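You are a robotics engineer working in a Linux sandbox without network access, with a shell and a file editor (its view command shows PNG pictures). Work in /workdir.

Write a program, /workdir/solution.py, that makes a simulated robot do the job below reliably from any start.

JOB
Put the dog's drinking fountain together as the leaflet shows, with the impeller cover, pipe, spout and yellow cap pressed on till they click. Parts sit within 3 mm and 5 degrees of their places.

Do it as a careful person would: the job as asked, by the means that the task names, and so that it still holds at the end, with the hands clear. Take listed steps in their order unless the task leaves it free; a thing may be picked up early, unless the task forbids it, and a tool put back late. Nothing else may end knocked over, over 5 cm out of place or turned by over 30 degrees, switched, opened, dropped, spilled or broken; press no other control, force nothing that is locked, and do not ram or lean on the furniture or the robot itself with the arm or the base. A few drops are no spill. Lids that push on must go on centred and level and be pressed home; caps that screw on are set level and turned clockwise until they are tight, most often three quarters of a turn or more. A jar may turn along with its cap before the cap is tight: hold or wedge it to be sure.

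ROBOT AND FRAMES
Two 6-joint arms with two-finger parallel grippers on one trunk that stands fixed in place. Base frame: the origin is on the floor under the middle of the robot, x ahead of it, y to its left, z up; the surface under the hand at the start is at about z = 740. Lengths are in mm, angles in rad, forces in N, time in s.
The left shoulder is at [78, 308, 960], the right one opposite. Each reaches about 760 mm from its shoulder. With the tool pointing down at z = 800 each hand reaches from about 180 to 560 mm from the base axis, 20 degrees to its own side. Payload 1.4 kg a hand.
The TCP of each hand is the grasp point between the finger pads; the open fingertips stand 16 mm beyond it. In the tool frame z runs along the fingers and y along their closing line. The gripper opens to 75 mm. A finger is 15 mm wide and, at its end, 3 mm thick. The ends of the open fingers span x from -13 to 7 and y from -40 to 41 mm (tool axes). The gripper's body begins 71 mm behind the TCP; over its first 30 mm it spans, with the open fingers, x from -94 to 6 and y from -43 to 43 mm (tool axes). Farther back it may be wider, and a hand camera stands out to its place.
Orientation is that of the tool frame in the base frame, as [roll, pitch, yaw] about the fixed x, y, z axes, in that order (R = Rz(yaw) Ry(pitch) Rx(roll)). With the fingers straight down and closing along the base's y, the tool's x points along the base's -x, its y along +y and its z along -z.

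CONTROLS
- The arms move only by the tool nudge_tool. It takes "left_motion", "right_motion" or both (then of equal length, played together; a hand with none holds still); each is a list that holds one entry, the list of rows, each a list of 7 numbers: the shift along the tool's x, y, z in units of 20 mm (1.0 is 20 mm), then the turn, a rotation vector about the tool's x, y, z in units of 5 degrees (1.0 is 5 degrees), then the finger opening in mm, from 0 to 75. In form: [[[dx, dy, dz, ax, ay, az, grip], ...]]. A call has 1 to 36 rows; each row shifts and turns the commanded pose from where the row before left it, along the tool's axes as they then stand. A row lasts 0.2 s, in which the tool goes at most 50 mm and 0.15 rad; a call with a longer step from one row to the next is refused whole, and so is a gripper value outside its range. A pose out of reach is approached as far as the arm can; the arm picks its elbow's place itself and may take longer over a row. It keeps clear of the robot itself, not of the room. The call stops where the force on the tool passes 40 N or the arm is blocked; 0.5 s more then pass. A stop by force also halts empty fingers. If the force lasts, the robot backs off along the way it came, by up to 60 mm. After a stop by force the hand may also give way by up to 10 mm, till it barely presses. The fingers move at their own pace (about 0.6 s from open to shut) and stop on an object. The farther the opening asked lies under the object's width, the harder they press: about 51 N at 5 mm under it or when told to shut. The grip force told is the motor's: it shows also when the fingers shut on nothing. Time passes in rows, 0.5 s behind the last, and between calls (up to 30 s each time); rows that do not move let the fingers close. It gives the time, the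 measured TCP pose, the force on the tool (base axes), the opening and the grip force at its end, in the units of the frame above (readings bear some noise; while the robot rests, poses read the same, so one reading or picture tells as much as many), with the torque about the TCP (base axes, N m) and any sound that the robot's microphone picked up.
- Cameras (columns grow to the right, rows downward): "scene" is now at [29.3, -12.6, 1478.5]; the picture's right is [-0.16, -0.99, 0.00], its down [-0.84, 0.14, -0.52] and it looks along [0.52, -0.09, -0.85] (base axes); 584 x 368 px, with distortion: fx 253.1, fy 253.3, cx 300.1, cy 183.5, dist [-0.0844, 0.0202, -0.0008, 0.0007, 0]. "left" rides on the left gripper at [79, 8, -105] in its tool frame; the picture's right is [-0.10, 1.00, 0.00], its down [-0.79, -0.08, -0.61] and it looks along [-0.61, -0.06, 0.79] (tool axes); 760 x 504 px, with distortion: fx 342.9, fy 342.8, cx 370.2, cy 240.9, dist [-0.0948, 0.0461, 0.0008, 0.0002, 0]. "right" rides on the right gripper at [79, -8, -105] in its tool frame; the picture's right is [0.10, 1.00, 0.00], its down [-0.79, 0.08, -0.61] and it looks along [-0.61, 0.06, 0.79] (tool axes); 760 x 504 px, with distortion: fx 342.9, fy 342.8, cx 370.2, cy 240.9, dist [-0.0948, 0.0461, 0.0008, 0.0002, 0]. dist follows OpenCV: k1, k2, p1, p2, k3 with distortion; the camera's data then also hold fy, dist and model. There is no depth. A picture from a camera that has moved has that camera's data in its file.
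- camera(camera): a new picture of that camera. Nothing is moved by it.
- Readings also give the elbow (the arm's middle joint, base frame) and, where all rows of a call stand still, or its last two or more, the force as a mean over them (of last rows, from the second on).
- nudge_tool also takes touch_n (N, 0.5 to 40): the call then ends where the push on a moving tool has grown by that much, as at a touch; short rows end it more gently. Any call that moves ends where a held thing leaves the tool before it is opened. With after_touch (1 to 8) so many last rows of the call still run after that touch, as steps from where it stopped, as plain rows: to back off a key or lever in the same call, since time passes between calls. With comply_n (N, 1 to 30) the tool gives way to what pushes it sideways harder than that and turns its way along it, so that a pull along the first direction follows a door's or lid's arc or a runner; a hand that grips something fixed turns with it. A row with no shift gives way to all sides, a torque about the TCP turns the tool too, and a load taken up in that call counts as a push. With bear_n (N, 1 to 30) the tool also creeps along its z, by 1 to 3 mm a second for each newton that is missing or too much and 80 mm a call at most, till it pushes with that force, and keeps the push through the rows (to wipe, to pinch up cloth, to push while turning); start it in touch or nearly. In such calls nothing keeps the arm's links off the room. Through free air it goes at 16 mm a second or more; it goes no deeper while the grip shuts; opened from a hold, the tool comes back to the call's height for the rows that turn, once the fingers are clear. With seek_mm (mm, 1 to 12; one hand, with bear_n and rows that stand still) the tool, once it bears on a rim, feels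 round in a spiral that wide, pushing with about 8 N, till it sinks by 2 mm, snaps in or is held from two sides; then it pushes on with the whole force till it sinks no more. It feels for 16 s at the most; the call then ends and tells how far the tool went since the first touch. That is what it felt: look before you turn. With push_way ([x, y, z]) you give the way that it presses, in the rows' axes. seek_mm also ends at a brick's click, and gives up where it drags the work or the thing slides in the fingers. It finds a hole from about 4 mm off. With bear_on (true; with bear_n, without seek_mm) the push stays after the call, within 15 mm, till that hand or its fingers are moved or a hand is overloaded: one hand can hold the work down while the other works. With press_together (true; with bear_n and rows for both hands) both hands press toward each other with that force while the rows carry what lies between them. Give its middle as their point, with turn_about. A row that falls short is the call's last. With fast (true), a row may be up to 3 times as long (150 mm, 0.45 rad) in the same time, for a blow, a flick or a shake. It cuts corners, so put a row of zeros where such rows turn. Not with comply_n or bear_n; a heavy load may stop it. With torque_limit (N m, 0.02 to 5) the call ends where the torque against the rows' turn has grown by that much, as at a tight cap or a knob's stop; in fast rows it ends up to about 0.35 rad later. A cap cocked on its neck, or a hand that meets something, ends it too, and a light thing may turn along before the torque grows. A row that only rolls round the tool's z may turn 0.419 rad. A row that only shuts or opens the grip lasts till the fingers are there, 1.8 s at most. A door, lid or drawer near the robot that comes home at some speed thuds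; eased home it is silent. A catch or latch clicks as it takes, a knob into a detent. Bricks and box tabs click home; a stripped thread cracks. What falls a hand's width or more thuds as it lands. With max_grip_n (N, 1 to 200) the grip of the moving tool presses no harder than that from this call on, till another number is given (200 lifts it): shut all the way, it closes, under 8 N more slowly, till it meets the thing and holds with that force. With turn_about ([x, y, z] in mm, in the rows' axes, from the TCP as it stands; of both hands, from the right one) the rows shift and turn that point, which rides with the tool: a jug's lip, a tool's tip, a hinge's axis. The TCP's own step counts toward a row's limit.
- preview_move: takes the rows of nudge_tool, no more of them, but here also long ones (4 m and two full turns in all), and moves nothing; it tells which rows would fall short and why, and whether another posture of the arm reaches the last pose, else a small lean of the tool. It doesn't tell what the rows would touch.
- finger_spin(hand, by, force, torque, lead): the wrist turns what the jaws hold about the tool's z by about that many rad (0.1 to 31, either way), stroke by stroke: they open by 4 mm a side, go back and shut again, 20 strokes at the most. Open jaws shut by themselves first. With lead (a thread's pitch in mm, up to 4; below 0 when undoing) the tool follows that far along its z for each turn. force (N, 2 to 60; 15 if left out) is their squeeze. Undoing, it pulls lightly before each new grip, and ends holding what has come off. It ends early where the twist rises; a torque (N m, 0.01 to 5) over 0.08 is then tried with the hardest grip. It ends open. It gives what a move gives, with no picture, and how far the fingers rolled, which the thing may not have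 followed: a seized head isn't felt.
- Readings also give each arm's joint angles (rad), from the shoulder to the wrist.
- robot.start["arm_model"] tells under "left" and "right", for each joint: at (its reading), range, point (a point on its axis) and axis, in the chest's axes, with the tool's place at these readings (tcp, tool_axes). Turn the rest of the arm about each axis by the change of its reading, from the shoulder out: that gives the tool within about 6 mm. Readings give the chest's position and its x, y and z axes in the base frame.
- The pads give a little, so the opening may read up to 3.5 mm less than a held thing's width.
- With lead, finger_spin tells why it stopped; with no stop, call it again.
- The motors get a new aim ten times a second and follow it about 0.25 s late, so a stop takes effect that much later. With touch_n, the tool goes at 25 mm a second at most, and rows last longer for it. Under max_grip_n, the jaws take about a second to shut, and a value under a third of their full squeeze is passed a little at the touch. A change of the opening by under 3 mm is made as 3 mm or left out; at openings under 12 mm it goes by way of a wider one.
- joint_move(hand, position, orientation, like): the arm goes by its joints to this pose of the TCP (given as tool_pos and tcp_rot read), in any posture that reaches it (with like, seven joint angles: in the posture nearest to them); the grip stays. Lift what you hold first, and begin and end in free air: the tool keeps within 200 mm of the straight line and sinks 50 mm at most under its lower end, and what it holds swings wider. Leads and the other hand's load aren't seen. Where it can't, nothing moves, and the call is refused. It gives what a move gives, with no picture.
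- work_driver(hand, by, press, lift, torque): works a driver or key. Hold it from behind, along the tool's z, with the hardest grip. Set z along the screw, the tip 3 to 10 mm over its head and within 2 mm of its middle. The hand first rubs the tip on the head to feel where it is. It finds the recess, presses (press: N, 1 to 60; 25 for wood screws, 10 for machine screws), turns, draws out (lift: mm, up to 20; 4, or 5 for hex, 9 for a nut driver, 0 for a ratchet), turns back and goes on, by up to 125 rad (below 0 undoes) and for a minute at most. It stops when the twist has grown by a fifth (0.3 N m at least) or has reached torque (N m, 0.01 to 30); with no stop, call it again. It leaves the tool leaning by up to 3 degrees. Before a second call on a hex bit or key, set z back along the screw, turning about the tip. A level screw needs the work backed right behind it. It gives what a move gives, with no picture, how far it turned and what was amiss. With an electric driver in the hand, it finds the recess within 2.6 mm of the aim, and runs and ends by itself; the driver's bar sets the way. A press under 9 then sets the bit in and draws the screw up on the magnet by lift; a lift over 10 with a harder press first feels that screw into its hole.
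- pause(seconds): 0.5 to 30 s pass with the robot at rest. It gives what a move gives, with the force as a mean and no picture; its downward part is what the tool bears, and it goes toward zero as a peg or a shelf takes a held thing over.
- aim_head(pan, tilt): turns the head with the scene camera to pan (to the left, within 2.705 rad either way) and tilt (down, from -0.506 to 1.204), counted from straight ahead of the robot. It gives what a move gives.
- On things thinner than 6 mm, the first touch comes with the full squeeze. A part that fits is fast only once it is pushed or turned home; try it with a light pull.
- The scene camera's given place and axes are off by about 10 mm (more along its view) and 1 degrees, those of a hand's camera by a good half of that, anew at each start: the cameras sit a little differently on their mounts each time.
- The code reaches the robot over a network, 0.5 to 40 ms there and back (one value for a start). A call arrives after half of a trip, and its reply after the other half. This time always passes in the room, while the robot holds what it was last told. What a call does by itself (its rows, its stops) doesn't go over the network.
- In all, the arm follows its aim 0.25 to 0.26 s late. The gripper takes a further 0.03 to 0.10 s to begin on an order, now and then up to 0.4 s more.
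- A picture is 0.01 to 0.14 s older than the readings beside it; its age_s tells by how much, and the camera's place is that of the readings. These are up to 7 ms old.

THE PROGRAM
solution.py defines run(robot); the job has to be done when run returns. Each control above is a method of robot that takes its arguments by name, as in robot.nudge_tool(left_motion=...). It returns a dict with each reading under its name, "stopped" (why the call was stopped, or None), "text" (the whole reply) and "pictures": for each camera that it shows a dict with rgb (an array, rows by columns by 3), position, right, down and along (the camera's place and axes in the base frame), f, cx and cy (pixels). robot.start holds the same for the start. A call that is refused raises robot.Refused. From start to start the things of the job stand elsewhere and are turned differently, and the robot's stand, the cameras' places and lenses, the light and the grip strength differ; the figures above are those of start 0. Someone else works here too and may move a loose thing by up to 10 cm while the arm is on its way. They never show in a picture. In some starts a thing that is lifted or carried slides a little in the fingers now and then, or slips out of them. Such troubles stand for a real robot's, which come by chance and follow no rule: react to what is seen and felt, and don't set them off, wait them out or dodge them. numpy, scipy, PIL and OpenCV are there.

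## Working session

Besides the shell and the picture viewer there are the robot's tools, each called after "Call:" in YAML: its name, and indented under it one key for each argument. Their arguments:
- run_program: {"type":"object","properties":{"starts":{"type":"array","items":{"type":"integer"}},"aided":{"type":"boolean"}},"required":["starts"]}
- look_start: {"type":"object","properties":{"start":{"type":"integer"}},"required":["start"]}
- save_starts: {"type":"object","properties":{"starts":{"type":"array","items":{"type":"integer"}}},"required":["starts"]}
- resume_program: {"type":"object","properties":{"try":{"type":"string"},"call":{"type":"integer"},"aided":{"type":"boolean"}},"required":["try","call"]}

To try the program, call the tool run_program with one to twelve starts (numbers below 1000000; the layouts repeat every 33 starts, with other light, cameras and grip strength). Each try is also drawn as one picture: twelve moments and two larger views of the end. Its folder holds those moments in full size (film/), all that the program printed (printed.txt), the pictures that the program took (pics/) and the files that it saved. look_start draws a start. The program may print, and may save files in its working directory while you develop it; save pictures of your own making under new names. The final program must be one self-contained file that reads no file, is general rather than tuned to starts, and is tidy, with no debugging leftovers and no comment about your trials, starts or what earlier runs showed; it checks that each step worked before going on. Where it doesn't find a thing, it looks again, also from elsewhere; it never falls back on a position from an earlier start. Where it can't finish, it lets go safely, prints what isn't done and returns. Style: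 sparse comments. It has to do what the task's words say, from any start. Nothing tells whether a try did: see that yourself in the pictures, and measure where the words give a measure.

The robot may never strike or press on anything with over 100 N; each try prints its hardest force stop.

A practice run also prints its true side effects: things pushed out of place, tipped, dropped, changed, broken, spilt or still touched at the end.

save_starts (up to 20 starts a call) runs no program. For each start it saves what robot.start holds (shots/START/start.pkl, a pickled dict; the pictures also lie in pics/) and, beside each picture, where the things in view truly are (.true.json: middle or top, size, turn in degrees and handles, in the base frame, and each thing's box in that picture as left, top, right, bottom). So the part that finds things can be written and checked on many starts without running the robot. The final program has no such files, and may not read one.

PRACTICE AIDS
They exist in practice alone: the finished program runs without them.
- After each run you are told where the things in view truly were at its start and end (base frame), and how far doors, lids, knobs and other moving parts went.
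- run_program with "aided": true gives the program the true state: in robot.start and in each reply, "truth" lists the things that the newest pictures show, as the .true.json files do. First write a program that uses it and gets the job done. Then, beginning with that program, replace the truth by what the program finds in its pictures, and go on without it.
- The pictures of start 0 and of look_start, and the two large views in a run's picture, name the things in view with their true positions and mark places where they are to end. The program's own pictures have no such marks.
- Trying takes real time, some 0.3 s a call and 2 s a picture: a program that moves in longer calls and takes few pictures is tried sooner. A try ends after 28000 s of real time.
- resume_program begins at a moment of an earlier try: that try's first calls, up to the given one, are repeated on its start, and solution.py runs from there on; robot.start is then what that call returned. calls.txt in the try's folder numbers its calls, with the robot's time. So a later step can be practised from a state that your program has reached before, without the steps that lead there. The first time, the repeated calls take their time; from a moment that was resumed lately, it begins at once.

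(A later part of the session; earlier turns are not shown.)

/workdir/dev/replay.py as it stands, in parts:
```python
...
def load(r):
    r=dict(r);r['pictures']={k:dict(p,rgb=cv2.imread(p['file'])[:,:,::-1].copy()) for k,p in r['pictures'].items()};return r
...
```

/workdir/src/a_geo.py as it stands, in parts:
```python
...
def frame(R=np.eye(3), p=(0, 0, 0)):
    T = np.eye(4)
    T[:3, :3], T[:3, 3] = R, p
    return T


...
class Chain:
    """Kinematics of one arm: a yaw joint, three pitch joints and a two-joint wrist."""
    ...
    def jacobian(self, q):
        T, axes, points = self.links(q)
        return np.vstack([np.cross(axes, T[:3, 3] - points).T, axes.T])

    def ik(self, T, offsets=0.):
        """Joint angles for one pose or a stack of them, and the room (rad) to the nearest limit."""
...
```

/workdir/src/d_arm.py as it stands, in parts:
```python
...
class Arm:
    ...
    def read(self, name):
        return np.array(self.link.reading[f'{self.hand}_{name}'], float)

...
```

```bash
cd /workdir; cat src/b_shapes.py
```

```text
# ---------------------------------------------------------------- shapes

# Mean and spread of log(red / green), log(blue / green) and log(brightness), against the table.
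COLOURS = {
    'sky': ((-.28, .19, -.6), (.11, .08, .45)),
    'black': ((.02, 0, -1.4), (.12, .14, .55)),
    'white': ((.01, -.01, 0), (.05, .06, .35)),
    'grey': ((.01, .03, -.6), (.05, .06, .3)),
    'steel': ((.01, .03, -.35), (.05, .06, .28)),
    'blue': ((-.5, .6, -.9), (.25, .2, .5)),
    'green': ((-.36, -.62, -1.2), (.2, .2, .55)),
    'teal': ((-.8, 0, -.85), (.3, .1, .5)),
    'yellow': ((.2, -1.2, -.6), (.12, .3, .5)),
    'wood': ((.24, -.48, -.3), (.08, .14, .4)),
    'table': ((0, 0, -.03), (.04, .05, .22)),
}
WAYS = 8
CHANNEL = {name: WAYS + i for i, name in enumerate(COLOURS)}
PLAIN, ROUND, SHARP = 0, 1, 2


class Lathe:
    """A solid of revolution. Rows (r, z, kind of edge[, colour from here on]) run out, up and back in."""

    def __init__(self, rows, x=0.):
        self.at = np.array([x, 0., 0.])
        self.a = np.array([row[:2] for row in rows], float)
        self.edge = np.array([row[2] for row in rows])
        self.paint, colour = [], None
        for row in rows:
            colour = row[3] if len(row) > 3 else colour
            self.paint.append(CHANNEL.get(colour))
        self.d = np.roll(self.a, -1, 0) - self.a
        self.length = norm(self.d)
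        self.normal = self.d[:, ::-1] * [1, -1] / self.length[:, None]
        self.convex = (np.roll(self.normal, 1, 0) * self.d).sum(1) < 0

    def features(self, eye, step):
        """Rows of point, tangent and channel (-1 on an edge, else its colour) that face the eye."""
        eye = eye - self.at
        rho, toward = np.hypot(*eye[:2]) + 1e-9, np.arctan2(eye[1], eye[0])
        limit = self.normal[:, 0] * self.a[:, 0] - self.normal[:, 1] * (eye[2] - self.a[:, 1])
        out = []

        def circle(r, gap):
            n = int(np.clip(2 * np.pi * r / gap, 6, 120))
            return (np.arange(n) + .5) * 2 * np.pi / n

        def facing(i, angle, by=0.):
            return self.normal[i, 0] * rho * np.cos(angle) > limit[i] + by

        def add(rz, angle, along, channel):
            c, s = np.cos(angle + toward), np.sin(angle + toward)
            t = (-s, c, 0) if along is None else (along[0] * c, along[0] * s, along[1])
            out.append(np.stack(np.broadcast_arrays(rz[..., 0] * c, rz[..., 0] * s, rz[..., 1], *t, channel), -1))

        for i, rz in enumerate(self.a):
            if self.edge[i]:
                angle = circle(rz[0], step)
                below, above = facing(i - 1, angle), facing(i, angle)
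                add(rz, angle[(below != above) & self.convex[i] | below & above & (self.edge[i] == SHARP)], None, -1)
            n = int(self.length[i] / step + .5)
            if n and self.edge[i] and self.edge[(i + 1) % len(self.a)] and abs(limit[i]) < self.normal[i, 0] * rho:
                side = np.arccos(limit[i] / (self.normal[i, 0] * rho))
                for angle in (side, -side):
                    add(rz + (np.arange(n)[:, None] + .5) / n * self.d[i], angle, unit(self.d[i]), -1)
            if self.paint[i] and self.length[i] > .6 * step:
                gap = max(step, self.a[:, 0].max() / 4)
                n = int(self.length[i] / gap) + 1
                for f in (np.arange(n) + .5) / n:
                    angle = circle(rz[0] + f * self.d[i, 0], gap)
                    add(rz + f * self.d[i], angle[facing(i, angle, .25 * norm(eye))], None, self.paint[i])
        out = np.vstack(out)
        out[:, :3] += self.at
        return out

    def hides(self, eye, X, slack):
        """Whether the solid stands between the eye and each point."""
        e, D = eye - self.at, X - eye
        A, B, C = (D[:, :2] ** 2).sum(1)[:, None], (D[:, :2] @ e[:2])[:, None], e[:2] @ e[:2]
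        nr, nz = self.normal.T
        k, dz = nr * self.a[:, 0] + nz * (self.a[:, 1] - e[2]), D[:, 2:]
        a, b = nr ** 2 * A - (nz * dz) ** 2, nr ** 2 * B + k * nz * dz
        flat = abs(nr) < 1e-6
        disc = np.where(flat, 0, b * b - a * (nr ** 2 * C - k ** 2))
        hidden = np.zeros(len(X), bool)
        with np.errstate(all='ignore'):
            for t in ((-b + np.sqrt(disc)) / a, (-b - np.sqrt(disc)) / a):
                r, z = np.sqrt(A * t * t + 2 * B * t + C) - self.a[:, 0], e[2] + t * dz - self.a[:, 1]
                along = nr * z - nz * r
                hidden |= ((t > 0) & (t < 1 - slack / norm(D)[:, None]) & (along >= 0) & (along <= self.length)
                           & (abs(nr * r + nz * z) < 1e-3) & (flat | (disc > 1e-7 * b * b))).any(1)
        return hidden

    def distance(self, X):
        """From points to the solid; below zero inside it."""
        X = X - self.at
        p = np.c_[np.hypot(X[:, 0], X[:, 1]), X[:, 2]][:, None] - self.a
        f = np.clip((p * self.d).sum(2) / self.length ** 2, 0, 1)
        gap = norm(p - f[..., None] * self.d)[:, self.a[:, 0] * 2 + self.d[:, 0] > 0].min(1)
        crosses = ((p[..., 1] < 0) != (p[..., 1] < self.d[:, 1])) & ((p * self.normal).sum(2) * self.d[:, 1] < 0)
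        return np.where(crosses.sum(1) % 2, -gap, gap)


class Shape:
    """A part: its solids, and the radius and band of heights where it is gripped."""

    def __init__(self, name, lathes, grip=None):
        self.name, self.lathes = name, lathes
        self.radius, self.height = lathes[0].a.max(0)
        self.middle = UP * self.height / 2
        self.reach = np.hypot(self.radius, self.height / 2)
        self.grip = grip

    def features(self, eye, step):
        F = np.vstack([lathe.features(eye, step) for lathe in self.lathes])
        return F[~self.hides(eye, F[:, :3], .4)]

    def hides(self, eye, X, slack):
        return np.any([lathe.hides(eye, X, slack) for lathe in self.lathes], 0)

    def distance(self, X):
        return np.min([lathe.distance(X) for lathe in self.lathes], 0)

    def drum(self):
        """Points round its foot and its top."""
        a = np.arange(16) * np.pi / 8
        return np.vstack([np.c_[self.radius * np.cos(a), self.radius * np.sin(a), 0 * a + z] for z in (0, self.height)])

    def lowest(self, R):
        r, z = self.lathes[0].a.T
        return (z * R[2, 2] - r * np.hypot(R[2, 0], R[2, 1])).min()

    def resting(self, xy, floor, R=np.eye(3)):
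        """Pose with the middle over xy and the lowest point on the floor."""
        return frame(R, [*(xy - (R @ self.middle)[:2]), floor - self.lowest(R)])


class Board:
    """A drying board."""
    name, half, height, radius, reach = 'board', np.array([125., 135.]), 9., 184., 184.
    middle = UP * height / 2

    def features(self, eye, step):
        rows = [[x, y, self.height, 1, 0, 0, CHANNEL['wood']] for x in range(-105, 106, 35) for y in range(-105, 106, 35)]
        for out, along in ((0, 1), (1, 0)):
            for side in (1, -1):
                for at in np.arange(18 - self.half[along], self.half[along] - 18, 2 * step):
                    row = np.array([0, 0, self.height * (side * eye[out] < self.half[out] + 10), 0, 0, 0, -1.])
                    row[[out, along, 3 + along]] = side * self.half[out], at, 1
                    rows.append(row)
        return np.array(rows)

    def distance(self, X):
        d = abs(X - self.middle) - [*self.half, self.height / 2]
        return norm(np.maximum(d, 0)) + np.minimum(d.max(1), 0)


class Leaflet:
    """The sheet that leans back behind the parts: its outline, its dark band and its round picture."""
    rise, across = np.array([np.sin(.45), 0, np.cos(.45)]), np.array([0., 1., 0.])
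    middle = 146 * rise

    def features(self, eye, step):
        rows = [(u, v, 1, 0, -1) for v in (3, 294) for u in range(-200, 201, 12)]
        rows += [(u, v, 0, 1, -1) for u in (-210, 210) for v in range(8, 290, 10)]
        rows += [(u, v, 1, 0, -1) for v in (183, 246) for u in range(-195, 115, 16)]
        for a in np.arange(0, 6.2, .3):
            for r, channel in ((35, -1), (22, CHANNEL['grey'])):
                rows.append((r * np.cos(a) - 120, r * np.sin(a) + 46, -np.sin(a), np.cos(a), channel))
        rows, plane = np.array(rows), np.array([self.across, self.rise])
        return np.c_[rows[:, :2] @ plane, rows[:, 2:4] @ plane, rows[:, 4]]

    def distance(self, X):
        return np.max([X @ np.cross(self.rise, self.across), abs(X[:, 1]) - 210, X[:, 2] - 265], 0)


BOARD, LEAFLET = Board(), Leaflet()
SEAT_OFFSET = 52.
SEAT = [(21.5, 3.8, PLAIN), (24.4, 3.8, ROUND), (24.4, 9.6, SHARP), (22.7, 9.6, ROUND), (21.5, 7.8, SHARP)]
BASIN = Shape('basin', [Lathe([
    (0, 0, PLAIN), (86, 0, PLAIN), (87.6, 3, ROUND), (90.1, 6, ROUND, 'sky'), (94, 30, ROUND), (95.8, 79, ROUND),
    (95.8, 90, ROUND), (94.5, 92, SHARP), (91.4, 92, SHARP), (89.9, 66, SHARP), (82.9, 66, SHARP), (80, 12, PLAIN),
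    (76, 8, PLAIN), (25.5, 8, ROUND), (25.5, 17, SHARP), (23.5, 17, ROUND), (21.7, 14.8, SHARP), (21.7, 8, PLAIN),
    (0, 8, PLAIN)])])
MOTOR = Shape('motor', [Lathe([
    (0, 0, PLAIN, 'black'), (19.8, 0, ROUND), (20.5, .5, SHARP), (20.5, 23.7, SHARP), (12.5, 23.7, ROUND),
    (12.5, 26, ROUND), (11.5, 28, SHARP), (8.9, 28, SHARP), (7.9, 26.5, PLAIN), (7.9, 10, PLAIN), (0, 10, PLAIN)])],
    (20.8, 12, 23))
IMPELLER = Shape('impeller', [Lathe([
    (0, 0, PLAIN, 'black'), (6.5, 0, ROUND), (7.2, .6, SHARP), (7.2, 18.1, ROUND, 'white'), (11.1, 18.1, SHARP),
    (11.1, 20, ROUND), (8, 20, PLAIN), (8, 28, PLAIN), (0, 29, PLAIN)])], (11, 16, 28))
COVER = Shape('impeller cover', [Lathe([
    (13, 0, SHARP, 'grey'), (16.2, 0, ROUND), (16.9, .5, SHARP), (16.9, 17.4, ROUND), (15.6, 19, SHARP),
    (5.3, 19, SHARP), (5.3, 29.8, ROUND), (4.4, 31, ROUND, None), (3.2, 31, SHARP), (3.2, 17, PLAIN),
    (13, 17, PLAIN)])], (16.9, 5, 17))
RING = Shape('foam ring', [Lathe([
    (17.7, 1, SHARP, 'blue'), (19, 0, PLAIN), (27.1, 0, ROUND), (27.9, .9, SHARP), (27.9, 22.9, SHARP),
    (27, 24, ROUND), (17.7, 24, SHARP, None)])], (27.9, 6, 23))
PIPE = Shape('pipe', [Lathe([
    (6, 0, SHARP, 'white'), (8.2, 0, ROUND), (8.8, .3, SHARP), (8.8, 75, ROUND), (7.6, 77, ROUND, None),
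    (6.3, 77, SHARP)])], (8.8, 40, 70))
PLATE = Shape('filter plate', [Lathe([
    (9.6, 2.3, SHARP, 'white'), (12, 0, PLAIN), (88, 0, PLAIN), (89, 3.2, ROUND), (89, 3.8, SHARP), (15, 3.8, SHARP),
    (15, 22.8, ROUND), (14, 24, SHARP, None), (9.6, 24, SHARP)]), Lathe(SEAT, SEAT_OFFSET), Lathe(SEAT, -SEAT_OFFSET)],
    (15, 9, 23))
FILTER = Shape('carbon filter', [Lathe([
    (0, 0, PLAIN, 'green'), (20, 0, ROUND), (20.9, 1, SHARP), (20.9, 16.7, SHARP), (19.5, 18, ROUND),
    (17.4, 18, SHARP, 'black'), (0, 18, PLAIN)])], (20.9, 7.5, 17))
DISH = Shape('dish', [Lathe([
    (9.8, 6.9, SHARP, 'steel'), (12, 0, PLAIN), (90, 0, PLAIN), (97.1, 5.9, ROUND), (97.1, 11.9, SHARP),
    (93, 11.9, PLAIN), (90, 8.2, PLAIN), (17.9, 8.2, SHARP), (17.9, 24.6, SHARP), (17.1, 26, ROUND, None),
    (9.8, 26, SHARP)])], (17.9, 11.5, 25))
SPOUT = Shape('spout', [Lathe([
    (0, 0, PLAIN, 'teal'), (24.6, 0, ROUND), (25.8, .7, SHARP), (25.8, 10.3, ROUND), (23.7, 14.8, ROUND),
    (21.8, 16, ROUND), (14.6, 19.5, ROUND), (4.8, 19.9, SHARP), (4.8, 26.5, ROUND), (3.9, 28, ROUND, None),
    (2.9, 28, SHARP), (2.9, 19, PLAIN), (0, 19, PLAIN)])], (25.8, 2.5, 11))
CAP = Shape('yellow cap', [Lathe([
    (0, 10, PLAIN), (5, 10, PLAIN), (5, 0, SHARP, 'yellow'), (9.9, 0, ROUND), (10.9, .7, SHARP), (10.9, 11.8, ROUND),
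    (9, 16, SHARP), (0, 16, PLAIN)])], (10.9, 3, 13))

TIP = 16.5
FINGER = [(TIP, -6, 2.5), (0, -23, 5.2), (-13, -38, 7.6), (-37, -62, 17.5), (-50, -88, 23), (-68, -88, 28)]
HAND = [(-94, 8, 46, -65, -101), (-80, -8, 36, -101, -240), (8, 66, 15, -100, -128), (64, 95, 22, -89, -122)]


def hand_blocks(width):
    """The fingers, body, wrist and camera as convex blocks of eight corners, in the tool frame."""
    blocks = [[(x, side * (width / 2 + y), z) for z, far, thick in pair for x in (7, far) for y in (0, thick)]
              for side in (1, -1) for pair in zip(FINGER, FINGER[1:])]
    blocks += [[(x, y, z) for z in (z0, z1) for x in (x0, x1) for y in (-half, half)] for x0, x1, half, z0, z1 in HAND]
    return np.array(blocks, float).reshape(-1, 2, 2, 2, 3)


@lru_cache(None)
def hand_points(width):
    points = []
    for block in hand_blocks(width):
        f = [np.linspace(0, 1, int(norm(np.diff(block, axis=i)).max() / 13) + 2) for i in range(3)]
        grid = np.einsum('ai,bj,ck,ijkx->abcx', *(np.c_[1 - t, t] for t in f), block)
        grid[1:-1, 1:-1, 1:-1] = np.nan
        points.append(grid[~np.isnan(grid[..., 0])])
    return np.vstack(points)


class Fingers:
    """The edges of the open fingers, by which a hand's camera is placed on its mount."""
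    LINES = [[(7, 2.3, 14), (7, 5.2, 0), (7, 7.6, -13), (7, 12.6, -24.6), (7, 18.6, -40), (7, 23.8, -52)],
             [(-2, 0, 14.6), (-15.5, .1, 2.2), (-25.3, .65, -8.6), (-35.1, 1.3, -19), (-45, 1.9, -30)],
             [(7, .3, TIP), (7, 1.8, TIP)]]
    middle, reach = np.zeros(3), 60.

    def __init__(self, width):
        lines = [np.add(line, [0, width / 2, 0]) * [1, side, 1] for line in self.LINES for side in (1, -1)]
        self.rows = np.array([[*(a + f * (b - a)), *unit(b - a), -1] for line in lines for a, b in zip(line, line[1:])
                              for f in np.linspace(.1, .9, 5)])

    def features(self, eye, step):
        return self.rows
```

```bash
cd /workdir; cat src/c_vision.py src/f_scene.py
```

```text
# ---------------------------------------------------------------- vision

class View:
    """One picture, with maps of its edges by direction and of its colours."""

    def __init__(self, picture, white=None):
        self.rgb = picture['rgb']
        self.focal = np.array([picture['f'], picture['fy']])
        self.centre = np.array([picture['cx'], picture['cy']])
        self.dist = [float(k) for k in picture['dist']]
        self.T = frame(Rotation.from_matrix(np.c_[picture['right'], picture['down'], picture['along']]).as_matrix(),
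                       picture['position'])
        self.size = np.array(self.rgb.shape[1::-1])
        self.open = np.ones(self.rgb.shape[:2], np.uint8)
        self.image = cv2.GaussianBlur(self.rgb.astype(np.float32), (0, 0), .7)
        self.maps = np.zeros((WAYS + len(COLOURS), *self.open.shape), np.uint8)
        self.map_edges()
        if white is not None:
            self.map_colours(white)

    def map_edges(self):
        smooth = cv2.GaussianBlur(self.image, (0, 0), .7)
        gx, gy = cv2.Sobel(smooth, -1, 1, 0, scale=1 / 8), cv2.Sobel(smooth, -1, 0, 1, scale=1 / 8)
        xx, xy, yy = (cv2.transform(a * b, np.ones((1, 3))) for a, b in ((gx, gx), (gx, gy), (gy, gy)))
        self.faint = 1.5 + 2 * np.sqrt(np.percentile((xx + yy)[::4, ::4], 30))
        for k in range(WAYS):
            c, s = np.float32([np.cos(k * np.pi / WAYS), np.sin(k * np.pi / WAYS)])
            across = c * c * xx + 2 * c * s * xy + s * s * yy
            strength = np.maximum(across - 2 * (xx + yy - across), 0) / (xx + yy + np.float32(self.faint ** 2))
            self.maps[k] = 255 * cv2.GaussianBlur(strength, (0, 0), 1.)

    def tones(self, white):
        logs = np.log(cv2.GaussianBlur(self.image, (0, 0), 1.) / np.float32(white) + np.float32(.04))
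        return cv2.transform(logs, np.array([[1, -1, 0], [0, -1, 1], [1 / 3, 1 / 3, 1 / 3]]))

    def map_colours(self, white):
        tones = self.tones(white)
        for name, (mean, spread) in COLOURS.items():
            off = cv2.transform(tones, np.c_[np.eye(3), -np.array(mean)] / np.array(spread)[:, None])
            self.maps[CHANNEL[name]] = 255 / (1 + cv2.transform(off * off, np.ones((1, 3)) / 5) ** 3)

    def project(self, X):
        Y = (X - self.T[:3, 3].astype(X.dtype)) @ self.T[:3, :3].astype(X.dtype)
        z = np.maximum(Y[..., 2], 1)
        x, y = Y[..., 0] / z, Y[..., 1] / z
        k1, k2, p1, p2, _ = self.dist
        r = np.minimum(x * x + y * y, 3)
        g = 1 + r * (k1 + k2 * r) + 2 * (p1 * y + p2 * x)
        return np.stack([x * g + p2 * r, y * g + p1 * r], -1) * self.focal.astype(X.dtype) + self.centre.astype(X.dtype)

    def cover(self, blocks, margin):
        """Marks what these convex blocks hide."""
        for block in blocks.reshape(len(blocks), -1, 3):
            a, b = np.triu_indices(len(block), 1)
            X = np.linspace(block[a], block[b], 7).reshape(-1, 3)
            X = X[app(inv(self.T), X)[:, 2] > 12]
            if len(X):
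                hull = cv2.convexHull(np.rint(self.project(X)).astype(np.int32))
                cv2.fillConvexPoly(self.open, hull, 0)
                cv2.polylines(self.open, [hull], True, 0, 2 * margin)

    def index(self, u):
        """Flat index of each pixel, and whether it lies in the picture."""
        x, y = (np.clip(u[..., i] + .5, 1, self.size[i] - 2).astype(np.int32) for i in (0, 1))
        return y * int(self.size[0]) + x, (x > 1) & (y > 1) & (x < self.size[0] - 2) & (y < self.size[1] - 2)

    def shows(self, X):
        i, inside = self.index(self.project(X))
        return inside & (self.open.ravel()[i] > 0)

    def faces(self, centre, reach):
        """Whether some of this ball may lie in the picture."""
        Y = app(inv(self.T), centre)
        return Y[2] > 0 and (abs(Y[:2]) < .6 * self.size / self.focal * Y[2] + 1.4 * reach).all()

    def peaks(self, u, n, reach):
        """Offsets along the normals n at which edges cross them, and how clear each is (0 to 1)."""
        offsets = np.arange(-reach - 1, reach + 1.1, .5)
        line = u[:, None] + offsets[:, None] * n[:, None]
        left, middle, right = (cv2.remap(self.image, (line + a * n[:, None, ::-1] * [1, -1]).astype(np.float32), None,
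                                         cv2.INTER_CUBIC, borderMode=cv2.BORDER_REPLICATE) for a in (-1.2, 0, 1.2))
        profile = (left + middle + right) / 3
        g = norm(profile[:, 2:] - profile[:, :-2])
        before, g, after = g[:, :-2], g[:, 1:-1], g[:, 2:]
        where = offsets[2:-2] + .25 * np.clip((before - after) / np.minimum(before - 2 * g + after, -1e-6), -1, 1)
        clear = g * g / (g * g + self.faint ** 2 + 2 * norm(left - right)[:, 2:-2] ** 2 / 2.4 ** 2)
        return where, clear * ((g > before) & (g >= after)) * (.4 + .6 * g / (g.max(1, keepdims=True) + 1e-6))


class Outline:
    """What a view would show of a shape in a pose: edge points with their normals, and coloured points."""

    def __init__(self, view, shape, T, others=(), in_front=None, pixels=4.):
        self.view, self.T = view, T
        eye = view.T[:3, 3]
        self.range = norm(app(T, shape.middle) - eye)
        F = shape.features(app(inv(T), eye), pixels * self.range / view.focal[0])
        X = app(T, F[:, :3])
        seen = view.shows(X)
        if in_front:
            seen |= in_front(X) & view.index(view.project(X))[1]
        for other in others:
            back = inv(other.T)
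            ray, to = unit(X - eye), app(other.T, other.shape.middle) - eye
            near = seen & (norm(np.cross(ray, to)) < other.shape.reach)
            if near.any():
                seen[near] = ~other.shape.hides(app(back, eye), app(back, X[near]), 1.5)
        self.edge = F[seen, 6] < 0
        self.count, self.total = self.edge.sum(), (F[:, 6] < 0).sum()
        self.share = self.count / max(self.total, 1)
        self.X = X[seen]
        self.u = view.project(self.X)
        self.slope = np.stack([view.project(self.X + .01 * e) - self.u for e in np.eye(3)], -1) / .01
        self.normal = unit(np.einsum('nij,nj->ni', self.slope, F[seen, 3:6] @ T[:3, :3].T))[:, ::-1] * [1, -1]
        way = np.rint(np.arctan2(self.normal[:, 1], self.normal[:, 0]) * WAYS / np.pi) % WAYS
        self.channel = np.where(self.edge, way, F[seen, 6]).astype(np.int32)
        self.motion = np.concatenate([self.slope, np.cross((self.X - T[:3, 3])[:, None], self.slope)], 2)
        self.weight = np.where(self.edge, 1 / max(self.count, 1), 1 / max(len(self.X) - self.count, 1))

    def match(self, u, keep=slice(None), masked=True):
        """How well the picture bears out the edges and the colours at these pixels (each 0 to 1)."""
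        i, ok = self.view.index(u)
        if masked:
            ok &= self.view.open.ravel()[i] > 0
        value = self.view.maps.ravel()[i + self.channel[keep] * self.view.open.size] * ok
        edge = self.edge[keep]
        return [value[..., k].sum(-1) / (255. * max(k.sum(), 1)) for k in (edge, ~edge)]

    def explore(self, prior, masked):
        """The small motion within the prior that matches best, by annealed sampling."""
        rng = np.random.default_rng(0)
        keep = rng.permutation(len(self.X))[:160]
        motion = self.motion[keep].reshape(-1, 6)
        spread, stiff = motion.T @ motion / len(motion), np.linalg.inv(prior)
        wide = np.sqrt(np.trace(spread @ prior))
        best, scatter = np.zeros((1, 6)), 1.7 * prior
        for n, pixels in ((int(np.clip(40 * wide ** 2, 300, 6000)), 2.), (900, 1.), (600, .5), (300, .5)):
            x = np.repeat(best, n // len(best), 0)
            x = np.vstack([best, x + rng.standard_normal(x.shape) @ np.linalg.cholesky(scatter).T])
            edges, colours = self.match(self.u[keep] + (x @ motion.T).reshape(len(x), -1, 2), keep, masked)
            score = edges + .4 * colours - .004 * ((x @ stiff) * x).sum(1)
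            best = x[np.argsort(-score)[:n // 100 + 5]]
            scatter = np.linalg.inv(2 * stiff + spread / pixels ** 2)
        return best[0]


class Fit:
    """The pose of a shape that best explains one view, near a guess with a covariance."""

    def __init__(self, view, shape, guess, prior, others=(), in_front=None):
        self.T, self.score, self.surprise = guess, 0., 0.
        stiff = np.linalg.inv(prior)
        for blur in (None, 1.5, .8):
            line = Outline(view, shape, self.T, others, in_front)
            self.count, self.total, self.share = line.count, line.total, line.share
            if line.count < 10:
                return
            if blur is None:
                self.T = nudged(guess, line.explore(prior, in_front is None))
                continue
            n = line.normal[line.edge]
            where, clear = view.peaks(line.u[line.edge], n, 4)
            slope = np.einsum('ni,nij->nj', n, line.motion[line.edge])
            x, gone = np.zeros(6), between(guess, self.T)
            for sigma in np.linspace(blur, .6 * blur + .2, 4):
                weight = clear * np.exp(-.5 * ((where - (slope @ x)[:, None]) / sigma) ** 2)
                total = weight.sum(1)
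                trust = total / (total + .2) * 4 / (1 + line.count / 50)
                self.information = slope.T @ (slope * trust[:, None])
                pull = slope.T @ (trust * (weight * where).sum(1) / (total + 1e-9))
                x = np.linalg.solve(self.information + stiff, pull - stiff @ gone)
            self.T = nudged(self.T, x)
        self.moved = between(guess, self.T)
        self.surprise = self.moved @ stiff @ self.moved
        self.support = weight.max(1).mean()
        self.colour = line.match(line.u, masked=False)[1] if line.count < len(line.X) else .7
        self.score = self.support * (.4 + .6 * self.colour)
        self.range, self.ray = line.range, unit(app(self.T, shape.middle) - view.T[:3, 3])
        self.pull = stiff @ self.moved


class Shot:
    """A hand camera's picture with the readings beside it."""

    def __init__(self, hand, picture, q, width):
        self.hand, self.picture, self.q, self.width = hand, picture, q, width


class Scene:
    """What is known of the table, and the ways to learn it from pictures."""
    CELL = 4.
    CORNER = np.array([200., -760.])
    GRID = CORNER + CELL * np.indices((140, 350)).transpose(1, 2, 0)
    LIKELY, SURE = .3, .42

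    def __init__(self, arms, pictures):
        self.tracker = Tracker()
        self.tools, self.cameras, self.white = {}, {}, {}
        for hand, arm in arms.items():
            view = View(pictures[hand])
            view.T = inv(arm.pose) @ view.T
            fit = Fit(view, Fingers(arm.width), np.eye(4), doubt(np.eye(4), 5, 5, .01, .01, view.T[:3, 3]))
            tool = self.tools[hand] = Tool(self.tracker, arm.chain, arm.q)
            T = tool.T @ inv(fit.T) @ view.T
            self.cameras[hand] = Body(self.tracker)
            self.cameras[hand].put(T, doubt(T, .3, .6, .005, .003, tool.T[:3, 3]), tool)
        self.basin, self.boards = Body(self.tracker, BASIN), []
        self.parts = [Body(self.tracker, shape) for shape in
                      (MOTOR, IMPELLER, COVER, RING, PIPE, PLATE, FILTER, FILTER, DISH, SPOUT, CAP)]
        self.firm = self.leaflet = None

    def bodies(self):
        return [body for body in (self.basin, *self.boards, *self.parts) if body.local is not None]

    def floor(self, xy):
        z = np.full(np.shape(xy)[:-1], TABLE)
        for board in self.boards:
            z[(abs((xy - board.T[:2, 3]) @ board.T[:2, :2]) < BOARD.half).all(-1)] = TABLE + BOARD.height
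        return z

    def view(self, shot):
        view, tool = View(shot.picture, self.white[shot.hand]), self.tools[shot.hand]
        tool.moved(shot.q)
        view.T, view.hand, view.width = self.cameras[shot.hand].T, shot.hand, shot.width
        view.cover(app(tool.T, hand_blocks(shot.width)[:-2]), 3)
        return view

    def fit(self, view, body, T, prior):
        in_front = None
        if body.parent is self.tools[view.hand]:
            back = inv(body.parent.T)

            def in_front(X):
                X = app(back, X)
                return (X[:, 0] > 7) | (abs(X[:, 1]) < view.width / 2 - 1.5)
        others = [other for other in self.bodies() if other is not body and other.shape is not BOARD]
        return Fit(view, body.shape, T, prior, others, in_front)

    def looseness(self, body):
        """How a body moves when it moves unnoticed."""
        if body.shape in (BASIN, BOARD):
            return doubt(body.T, 4, .05, .001, .02 * (body.shape is BOARD) + .001)
        spin = .05 if body.shape is PLATE else .001
        if isinstance(body.parent, Body):
            return doubt(body.T, 1, 3, .03, spin)
        if body.parent:
            return doubt(body.T, 1.5, 4, .08, spin, body.parent.T[:3, 3])
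        return doubt(body.T, 4, 1.5, .06, spin)

    def observe(self, view, bodies=None):
        """Fits the bodies that the view should show, and counts it against those that it doesn't."""
        camera = self.cameras[view.hand]
        for body in self.bodies() if bodies is None else bodies:
            view.T = camera.T
            if not view.faces(body.centre, body.shape.reach):
                continue
            T, loose = body.apparent(camera)[0], self.looseness(body)
            prior = body.covariance(camera) + doubt(T, .4, .4, .3 / body.shape.reach)
            fit = self.fit(view, body, T, prior + .02 * loose)
            if fit.count < 16 or fit.share < .2:
                continue
            if fit.score < .8 * max(body.seen, .5):
                fit = max(fit, self.fit(view, body, T, prior + loose), key=lambda f: f.score - .05 * (f is not fit))
            if fit.score > self.LIKELY:
                body.absorb(fit, camera, loose)
            elif fit.share > .5:
                body.missed += 1
        view.T = camera.T

    def paint(self, shots, colours, z):
        """Maps over the table of how much these colours show at height z."""
        X = np.dstack([self.GRID, np.full(self.GRID.shape[:2], z)])
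        total, count = 0, .3
        for shot in shots:
            view = self.view(shot)
            if 'sky' not in colours:
                view.cover(app(self.basin.T, BASIN.drum())[None], 1)
            i, shown = view.index(view.project(X))[0], view.shows(X)
            weight = shown * (400 / norm(X - view.T[:3, 3])) ** 2
            total = total + weight * np.array([view.maps[CHANNEL[colour]].ravel()[i] / 255 for colour in colours])
            count = count + weight
        return total / count

    def balance(self, shots):
        """Takes each camera's white from the bright part of the table."""
        X = np.dstack([self.GRID, np.full(self.GRID.shape[:2], TABLE)])[30:110:2, 60:-60:2].reshape(-1, 3)
        for hand in HANDS:
            views = [View(shot.picture) for shot in shots if shot.hand == hand]
            rgb = np.vstack([view.image.reshape(-1, 3)[view.index(view.project(X[view.shows(X)]))[0]] for view in views])
            low, high = np.percentile(rgb.min(1), [65, 92])
            self.white[hand] = np.median(rgb[(rgb.min(1) >= low) & (rgb.min(1) <= high)], 0)

    def find_basin(self, shots):
        sky = ndimage.gaussian_filter(self.paint(shots, ['sky'], TABLE + 50)[0], 45 / self.CELL)
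        T = BASIN.resting(self.GRID[np.unravel_index(sky.argmax(), sky.shape)], TABLE)
        self.basin.put(T, doubt(T, 25, .05, .001))
        self.basin.seen = 0.
        for shot in sorted(shots, key=lambda shot: -Outline(self.view(shot), BASIN, T).count):
            self.observe(self.view(shot), [self.basin])
        return self.basin.seen > self.LIKELY

    def find_boards(self, shots):
        wood, bare = self.paint(shots, ['wood', 'table'], TABLE + BOARD.height / 2)
        around, yaws, scores = self.CELL * (np.indices((101, 101)).T - 50)[..., ::-1], np.arange(-90, 90, 3) * DEG, []
        for yaw in yaws:
            out = (abs(around @ turn(2, yaw)[:2, :2]) - BOARD.half).max(-1)
            kernel = np.clip(-out / 4, -1, 1) * np.where(abs(out) < 20, 1, .2 * (out < 0))
            scores.append(cv2.filter2D(wood, -1, kernel / kernel.clip(0).sum(), borderType=cv2.BORDER_CONSTANT))
        scores = np.array(scores)
        while scores.max() > .3:
            k, i, j = np.unravel_index(scores.argmax(), scores.shape)
            scores[:, norm(self.GRID - self.GRID[i, j]) < 240] = 0
            T = shift(*self.GRID[i, j], TABLE) @ turn(2, yaws[k])
            self.boards.append(Body(self.tracker, BOARD))
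            self.boards[-1].put(T, doubt(T, 4, .05, .001, .03))
        covered = (self.floor(self.GRID) > TABLE) | (norm(self.GRID - self.basin.T[:2, 3]) < 125)
        labels = ndimage.label(ndimage.binary_erosion((bare > .6) | ndimage.binary_dilation(covered, iterations=4),
                                                      iterations=9))[0]
        self.firm = np.isin(labels, labels[covered & (labels > 0)]) & (self.GRID[..., 0] < self.basin.T[0, 3] + 60)
        for shot in shots:
            self.observe(self.view(shot))

    def find_leaflet(self, shots):
        start = shift(*self.basin.T[:3, 3])
        views = sorted(map(self.view, shots), key=lambda view: -Outline(view, LEAFLET, start @ shift(170, 0, 0)).count)[:3]
        best = self.LIKELY
        for x in range(110, 270, 40):
            for y in range(-120, 121, 60):
                T, scores = start @ shift(x, y, 0), []
                for view, spread in zip(views, (22, 5, 5)):
                    fit = Fit(view, LEAFLET, T, doubt(T, spread, 1, .01, .04), [self.basin])
                    T = fit.T
                    scores.append(fit.score)
                    if fit.score < .7 * best:
                        break
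                if sum(scores) / 3 > best:
                    best, self.leaflet = sum(scores) / 3, aligned(shift(0, 0, TABLE - T[2, 3]) @ T)

    def sweep(self, view, shape, R, wanted):
        """How well the view shows the shape, turned by R, resting on each half cell that is wanted."""
        scores = np.zeros([2 * n for n in wanted.shape], np.float32)
        offsets = self.CELL / 2 * np.indices((20, 20)).reshape(2, -1).T
        colours = list({channel for channel in shape.lathes[0].paint if channel})
        for i, j in np.argwhere(wanted.reshape(-1, 10, wanted.shape[1] // 10, 10).any((1, 3))) * 10:
            xy = self.GRID[i, j] + offsets
            places, middle = np.c_[xy, self.floor(xy)], np.r_[xy.mean(0), TABLE + 5]
            pixels = view.index(view.project(places + shape.middle))[0][view.shows(places + shape.middle)]
            if norm(middle - view.T[:3, 3]) > 680 or not len(pixels) or \
                    min(view.maps[channel].ravel()[pixels].max() for channel in colours) < 90:
                continue
            line = Outline(view, shape, shape.resting(middle[:2], middle[2], R), in_front=lambda X: True)
            if line.share > .5:
                keep = np.random.default_rng(0).permutation(len(line.X))[:90]
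                edges, paint = line.match(view.project(np.float32(line.X[keep] + (places - middle)[:, None])), keep)
                scores[2 * i:2 * i + 20, 2 * j:2 * j + 20] = (edges * (.15 + paint)).reshape(20, 20)
        return ndimage.maximum_filter(scores, 5)

    def attitudes(self, shape, odd):
        """Turns in which the shape may rest on a level surface: upright, or else the odd ones."""
        if not odd:
            return [np.eye(3)]
        side = 78 * DEG if shape is IMPELLER else np.pi / 2
        lying = [(turn(2, yaw) @ turn(1, side))[:3, :3] for yaw in np.arange(12) * np.pi / 6]
        return lying * (shape not in (PLATE, DISH)) + [DOWN] * (shape is not PIPE)

    def guesses(self, shape, xy, odd):
        """Poses with covariances that a part near xy may have, also where it rides on a board's edge."""
        found = []
        for R in self.attitudes(shape, odd):
            lying = abs(R[2, 2]) < .5
            for yaw in np.arange(6) * np.pi / 6 if shape is PLATE else [0]:
                T = shape.resting(xy, self.floor(xy), R @ turn(2, yaw)[:3, :3])
                lean = .17 if lying else min(.04, 1 / shape.radius)
                found.append((T, doubt(T, 3, 3, lean, .2 if shape is PLATE else .001, app(T, shape.middle))))
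                for board in self.boards * (not lying):
                    local = (xy - board.T[:2, 3]) @ board.T[:2, :2]
                    out = abs(local) - BOARD.half
                    if -7 < out.max() < shape.radius - 3:
                        way = unit(board.T[:3, :2] @ (np.sign(local) * np.clip(out - out.max() + 6, 0, 6)))
                        angle = np.arcsin(min(BOARD.height / (shape.radius + max(out.max(), 2)), .6))
                        T = shape.resting(xy, TABLE, rod(np.cross(UP, way) * angle) @ T[:3, :3])
                        found.append((T, doubt(T, 3, 2, angle / 3, .2 if shape is PLATE else .001, app(T, shape.middle))))
        return found

    def judge(self, part, xy, views, odd):
        """The best of those poses by the views that show the place best: score, pose, covariance."""
        X = np.r_[xy, TABLE + 15] + 15 * np.vstack([np.eye(3), -np.eye(3)])
        hidden = [BASIN.hides(app(inv(self.basin.T), view.T[:3, 3]), app(inv(self.basin.T), X), 1) for view in views]
        quality = [(view.shows(X) & ~h).mean() ** 2 / norm(X[0] - view.T[:3, 3]) for view, h in zip(views, hidden)]
        views = [views[i] for i in np.argsort(quality)[::-1][:3] if quality[i] > .45 * max(quality)]
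        usual = [Outline(view, part.shape, part.shape.resting(xy, self.floor(xy))).total for view in views]
        best = 0, None, None
        for T, prior in self.guesses(part.shape, xy, odd):
            scores, spread = [], prior
            for view, total in zip(views, usual):
                fit = self.fit(view, part, T, spread)
                richness = min((fit.total + 3) / (total + 3), 1.3) ** .4
                scores.append(fit.score * richness * min(fit.share / .5, 1) - .004 * fit.surprise)
                if np.mean(scores) < .75 * best[0]:
                    break
                if fit.score:
                    T = fit.T
                    spread = np.linalg.inv(np.linalg.inv(spread) + fit.information / 6) + doubt(T, 1.5, 1.5, .01)
            if scores and np.mean(scores) > best[0]:
                best = np.mean(scores), T, prior
        return best

    def settle(self, part, view):
        """Decides by a near view how a loose part rests; searches round about if it has been moved."""
        xy, tracked = part.centre[:2], 0 if part.missed else part.seen
        score, T, prior = max((self.judge(part, xy, [view], odd) for odd in (False, True)), key=lambda found: found[0])
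        if max(score, tracked) < self.SURE:
            self.find(part, [view], norm(self.GRID - xy) < 140)
        elif part.missed or score > tracked + .02 and T[:3, 2] @ part.T[:3, 2] < np.cos(8 * DEG):
            part.put(T, prior)
        else:
            return
        if part.local is not None:
            self.observe(view, [part])

    def free(self, part):
        """Cells in which no other thing stands."""
        cells = np.ones(self.GRID.shape[:2], bool)
        if self.leaflet is not None:
            local = (self.GRID - self.leaflet[:2, 3]) @ self.leaflet[:2, :2]
            cells = (local[..., 0] < 0) | (abs(local[..., 1]) > 215 + local[..., 0])
        for other in self.bodies():
            if other is not part and other.shape is not BOARD and other.parent is None:
                cells &= norm(self.GRID - other.centre[:2]) > other.shape.radius + .4 * part.shape.radius
        return cells

    def find(self, part, views, wanted):
        """Searches these views for a part among the wanted cells."""
        wanted, best = wanted & self.free(part), (0, None, None)
        fine = wanted.repeat(2, 0).repeat(2, 1)
        part.local = part.parent = None
        for odd in (False, True):
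            turns = self.attitudes(part.shape, odd)[::-2]
            scores = np.max([np.sort([self.sweep(view, part.shape, R, wanted) for view in views], 0)[-3:].mean(0)
                             for R in turns], 0)
            scores = ndimage.gaussian_filter(scores, 1) * fine
            top = scores.max()
            for _ in range(4):
                i, j = np.unravel_index(scores.argmax(), scores.shape)
                if scores[i, j] <= .7 * top:
                    break
                xy = self.CORNER + self.CELL / 2 * np.array([i, j])
                for trial in (False, True):
                    score, T, prior = self.judge(part, xy, views, trial)
                    score += .3 * (scores[i, j] - top) - .04 * trial
                    best = max(best, (score, T, prior), key=lambda found: found[0])
                    if score > self.SURE + .1:
                        break
                scores[max(i - 10, 0):i + 11, max(j - 10, 0):j + 11] = 0
            if best[0] > self.SURE:
                break
        if best[0] > self.LIKELY:
            part.put(*best[1:])
        part.seen = best[0]
        return part.local is not None

    def near_boards(self, margin):
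        out = [(abs((self.GRID - board.T[:2, 3]) @ board.T[:2, :2]) - BOARD.half).max(-1) for board in self.boards]
        return np.min(out, 0) < margin if len(out) == 2 else np.ones(self.GRID.shape[:2], bool)

    def survey(self, shots, parts):
        views = [self.view(shot) for shot in shots]
        order = (RING, SPOUT, CAP, FILTER, DISH, PLATE, MOTOR, COVER, IMPELLER, PIPE)
        for part in sorted(parts, key=lambda part: order.index(part.shape)):
            self.find(part, views, self.near_boards(60 if part.shape is PIPE else 130))
        for shot in shots:
            self.observe(self.view(shot))
```

```bash
cd /workdir; cat > dev/t34.py <<'E'
import pickle,numpy as np
exec(open('src/a_geo.py').read()+open('src/d_arm.py').read())
np.set_printoptions(suppress=True,precision=2,linewidth=200)
st,rec=pickle.load(open('runs/014_start22/rec.pkl','rb'))
c=Chain(st,'right')
for tag,aim,r in rec[-12:]:
    T=frame(Rotation.from_euler('xyz',r['right_tcp_rot']).as_matrix(),r['right_tool_pos']);q=c.ik(T)[0]
    tau=-np.r_[r['right_ft_force'],1000*np.array(r['right_wrist_torque'])]@c.jacobian(q)/1000
    print(tag,'lag',np.round(1000*(aim-q)),'tau',tau,'M',r['right_wrist_torque'])
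E
python3 dev/t34.py; cat dev/lib.py dev/pics.py dev/build.sh; cat dev/t25.py
```

```text
touch lag [  2.  33.  10. -36.  -1.   3.] tau [-0.03  2.96  0.17 -0.65 -0.03  0.01] M [0.0, 0.1, -0.02]
push lag [-4. 27. 13. 12. -5. -4.] tau [-0.28  1.62  0.63 -0.02  0.07 -0.  ] M [-0.05, 0.07, 0.0]
push lag [-0. 53. 21. 35. -4. -2.] tau [-0.16  4.29  2.77  0.77  0.04 -0.03] M [0.03, 0.05, 0.0]
push lag [-2. 75. 36. 47. -6. -1.] tau [ 0.    6.24  3.05  0.47 -0.12  0.05] M [-0.01, 0.1, 0.02]
push lag [-2. 98. 48. 62. -8. -1.] tau [-0.39  7.53  4.24  0.93  0.04 -0.03] M [-0.03, 0.14, -0.02]
relax lag [ 1. 10.  3. -3.  1.  2.] tau [ 0.09  1.17  1.29  0.53 -0.08  0.05] M [-0.03, 0.05, 0.03]
touch lag [  0.  27.   6. -26.  -2.  -1.] tau [ 0.1   2.11  0.81 -0.23  0.01 -0.02] M [-0.02, 0.06, 0.03]
push lag [ 4. 27. 10.  9.  4.  4.] tau [0.04 1.94 1.32 0.24 0.04 0.02] M [-0.01, 0.02, 0.01]
push lag [-0. 49. 25. 13.  5.  3.] tau [0.15 3.54 2.34 0.37 0.01 0.05] M [-0.05, 0.06, 0.02]
push lag [ 1. 72. 39. 19.  5.  2.] tau [0.22 6.3  3.87 0.47 0.05 0.04] M [-0.07, 0.08, 0.02]
push lag [ 2. 95. 47. 27.  9.  3.] tau [0.49 7.26 4.44 0.54 0.01 0.02] M [-0.03, 0.08, -0.01]
relax lag [-2.  9.  6. -5. -2. -0.] tau [ 0.31  0.85  1.4   0.67 -0.14  0.15] M [-0.01, 0.07, 0.04]
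import sys,pickle,json,glob,time,os
sys.path.insert(0,'/workdir/dev')
import numpy as np,cv2
np.set_printoptions(suppress=True,precision=2,linewidth=200)
for f in sorted(glob.glob('/workdir/src/[a-z]_*.py')): exec(compile(open(f).read(),f,'exec'))
from mont import mont
from truth import things
NAMES={'fountain basin':BASIN,'pump motor':MOTOR,'pump impeller':IMPELLER,'impeller cover':COVER,'foam ring':RING,'riser pipe':PIPE,'filter plate':PLATE,'carbon filter':FILTER,'drinking dish':DISH,'dome spout':SPOUT,'spout cap':CAP}
def tool(r,h): return frame(Rotation.from_euler('xyz',r[h+'_tcp_rot']).as_matrix(),r[h+'_tool_pos'])
def loadpic(path):
    j=json.load(open(path+'.json'));j['rgb']=cv2.imread(path+'.png')[:,:,::-1].copy();return j
class B0:
    def __init__(s,shape,T,tilt=0):s.shape=shape;s.T=T;s.tilt=tilt
def truebodies(s):
    return [B0(NAMES[t['name']],frame(rod([0,0,t['yaw']*DEG]),np.array(t['centre'])-NAMES[t['name']].middle),t['tilt']) for t in things(s%33) if t['name'] in NAMES]
def draw(v,items,f=1,box=None,mask=False):
    im=v.rgb.copy()
    if mask: im[v.open==0]=im[v.open==0]//2+np.array([60,0,60],np.uint8)
    x0,y0,x1,y1=box or(0,0,im.shape[1],im.shape[0])
    M=np.array([[f,0,(0.5-x0)*f-0.5],[0,f,(0.5-y0)*f-0.5]])
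    im=cv2.warpAffine(im,M,(int((x1-x0)*f),int((y1-y0)*f)),flags=cv2.INTER_CUBIC)
    for o in items:
        for p,e in zip(o.u@M[:,:2].T+M[:,2],o.edge):
            if e:cv2.circle(im,(int(p[0]*16),int(p[1]*16)),12,(255,0,0),-1,cv2.LINE_AA,4)
    return np.ascontiguousarray(im[::-1,::-1])
def calib(pic,T,w):
    v=View(pic);M0=inv(T)@v.T;v.T=M0;L=lever(-M0[:3,3]);f=Fit(v,Fingers(w),np.eye(4),L@np.diag([5.]*3+[.01]*3)**2@L.T);return M0,inv(f.T)@M0
def surveyset(d):
    """list of (hand, picture, tool pose, width, mount) from a run's pics folder"""
    out=[];s=int(d.split('start')[-1]);st=pickle.load(open(f'/workdir/shots/{s%33}/start.pkl','rb'));M={}
    for h in HANDS:
        M0=inv(tool(st,h))@View(st['pictures'][h]).T;p=loadpic(f'{d}/pics/000_{h}');T=View(p).T@inv(M0);M[h]=M0,calib(p,T,75)[1]
    for f in sorted(glob.glob(d+'/pics/*.png')):
        h=f[:-4].split('_')[-1]
        if h in HANDS:
            p=loadpic(f[:-4]);out.append((h,p,frame(Rotation.from_matrix(np.c_[p['right'],p['down'],p['along']]).as_matrix(),p['position'])@inv(M[h][0]),75 if '/000_' in f else 0,M[h][1]))
    return s,st,out
class FakeArm:
    def __init__(s,st,h,T):s.chain=Chain(st,h);s.pose=T;s.q=s.chain.ik(T)[0];s.width=75.
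def scene_of(d):
    s,st,out=surveyset(d);arms={h:FakeArm(st,h,[o for o in out if o[0]==h][0][2]) for h in HANDS}
    sc=Scene(arms,{h:[o for o in out if o[0]==h][0][1] for h in HANDS})
    return s,sc,[Shot(h,p,arms[h].chain.ik(T)[0],w) for h,p,T,w,M in out]
def calls(d):
    """calls.pkl with a 'file' for each camera call"""
    d=d if d.startswith('/') or d.startswith('runs') else 'runs/'+d
    L=pickle.load(open(d+'/calls.pkl','rb'));fs=sorted((f for f in glob.glob(d+'/pics/*.png') if '/000_' not in f),key=lambda f:int(os.path.basename(f).split('_')[0]));k=0
    for h,p in L[0][2]['pictures'].items():p['file']=f'{d}/pics/000_{h}.png'
    for name,kw,r in L[1:]:
        if name=='camera':
            r['pictures'][kw['camera']]['file']=fs[k];k+=1
    return L
def rgb_of(L,n):
    return cv2.imread(list(L[n][2]['pictures'].values())[0]['file'])[:,:,::-1].copy()
SH={s.name:s for s in list(NAMES.values())+[BOARD]}
def looked(L,n):
    """view, bodies and in_front at a logged look"""
    r=L[n][2];st=r['_state'];p=dict(r['pictures'][st['hand']],rgb=rgb_of(L,n));v=View(p,st['white']);v.T=st['cam'];v.cover(app(st['tool'],hand_blocks(st['width'])[:-2]),3)
    bs=[]
    for name,T,size,how,missed in st['bodies']:
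        b=B0(SH[name],T);b.how=how;b.missed=missed;b.size=size;b.A=shift(*size*(app(T,b.shape.middle)-v.T[:3,3]))@T;bs.append(b)
    back=inv(st['tool'])
    def front(X):
        X=app(back,X);return (X[:,0]>7)|(abs(X[:,1])<st['width']/2-1.5)
    return v,bs,front
def refit(v,bs,front,b,sd=1):
    return Fit(v,b.shape,b.A,doubt(b.T,sd,sd,.015),[o for o in bs if o is not b and o.shape is not BOARD],front if b.how=='held' else None)
# pics.py run:n,n,n run:n ... [-f full]
from lib import *
ims=[];lab=[];full='-f' in sys.argv;big='-z' in sys.argv
for a in sys.argv[1:]:
    if a[0]=='-':continue
    d,ns=a.split(':');L=calls(d)
    for n in map(int,ns.split(',')):
        while L[n][0]!='camera':n+=1
        im=rgb_of(L,n)[::-1,::-1];lab.append(f'{d[-3:]}:{n}')
        ims.append(im if full else cv2.resize(im[170:420,250:550],None,fx=1.6,fy=1.6,interpolation=cv2.INTER_CUBIC) if big else im[110:470,170:610])
mont(ims,2 if full else 3,'out/a.png',lab)
#!/bin/bash
# build.sh [final]
cd /workdir; cat src/[a-z]_*.py > solution.py; [ "$1" = final ] || cat dev/z_debug.py $EXTRA >> solution.py; python3 -m py_compile solution.py && wc -l solution.py
# plan offline on true layouts
from lib import *
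def fake(s):
    st=pickle.load(open(f'shots/{s}/start.pkl','rb'));arms={h:FakeArm(st,h,tool(st,h)) for h in HANDS};sc=Scene(arms,st['pictures']);th=things(s)
    used=[]
    for t in th:
        c=np.array(t['centre'],float)
        if t['name']=='drying board':
            b=Body(sc.tracker,BOARD);T=shift(*c[:2],740)@turn(2,(t['yaw']+90)*DEG);b.put(T,np.eye(6));sc.boards.append(b)
    for t in th:
        c=np.array(t['centre'],float)
        if t['name'] not in NAMES:continue
        sh=NAMES[t['name']];b=sc.basin if sh is BASIN else [p for p in sc.parts if p.shape is sh and p.local is None][0]
        g=sc.guesses(sh,c[:2],t['tilt']>40) if sh is not BASIN else [(sh.resting(c[:2],740),0)]
        b.put(min((x[0] for x in g),key=lambda T:abs(tilt(T)/DEG-t['tilt'])),np.eye(6))
    x0=min(app(b.T,np.array([[125,135,0],[125,-135,0],[-125,135,0],[-125,-135,0.]]))[:,0].min() for b in sc.boards)
    sc.firm=(sc.GRID[...,0]>x0-30)&(sc.GRID[...,0]<sc.basin.T[0,3]+60)
    return sc,th
for s in map(int,sys.argv[1:]):
    sc,th=fake(s);pl=Planner(sc);out=[];t0=time.time();lf=[t for t in th if t['name']=='leaflet'];lc=999
    for p in sc.parts:
        if p.local is None:
            p.put(p.shape.resting(sc.basin.T[:2,3]+[0,-200],749),np.eye(6))
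        o=p.shape.name[-4:]+':'
        for k in range(4):
            m=pl.plan(p)
            if not m.hand:o+='FAIL';break
            tl=p.T@m.grasp;o+='%s%d(%.1f)'%(m.hand[0],np.degrees(np.arccos(-m.grasp[2,2])),m.cost)
            if lf:
                X=app(turn(2,-(lf[0]['yaw']+90)*DEG),app(tl,hand_points(60))-lf[0]['centre']);n=abs(X[:,1])<225
                if n.any(): lc=min(lc,(-96+.36*(X[n,2]+132)-X[n,0]).min())
            if m.spot is None:break
            p.put(m.spot,np.eye(6))
        p.put(pl.seat(p),np.eye(6),pl.host(p));out.append(o)
    print(s,'%.0fs'%(time.time()-t0),' '.join(out),'leaf %d'%lc,flush=True)
```

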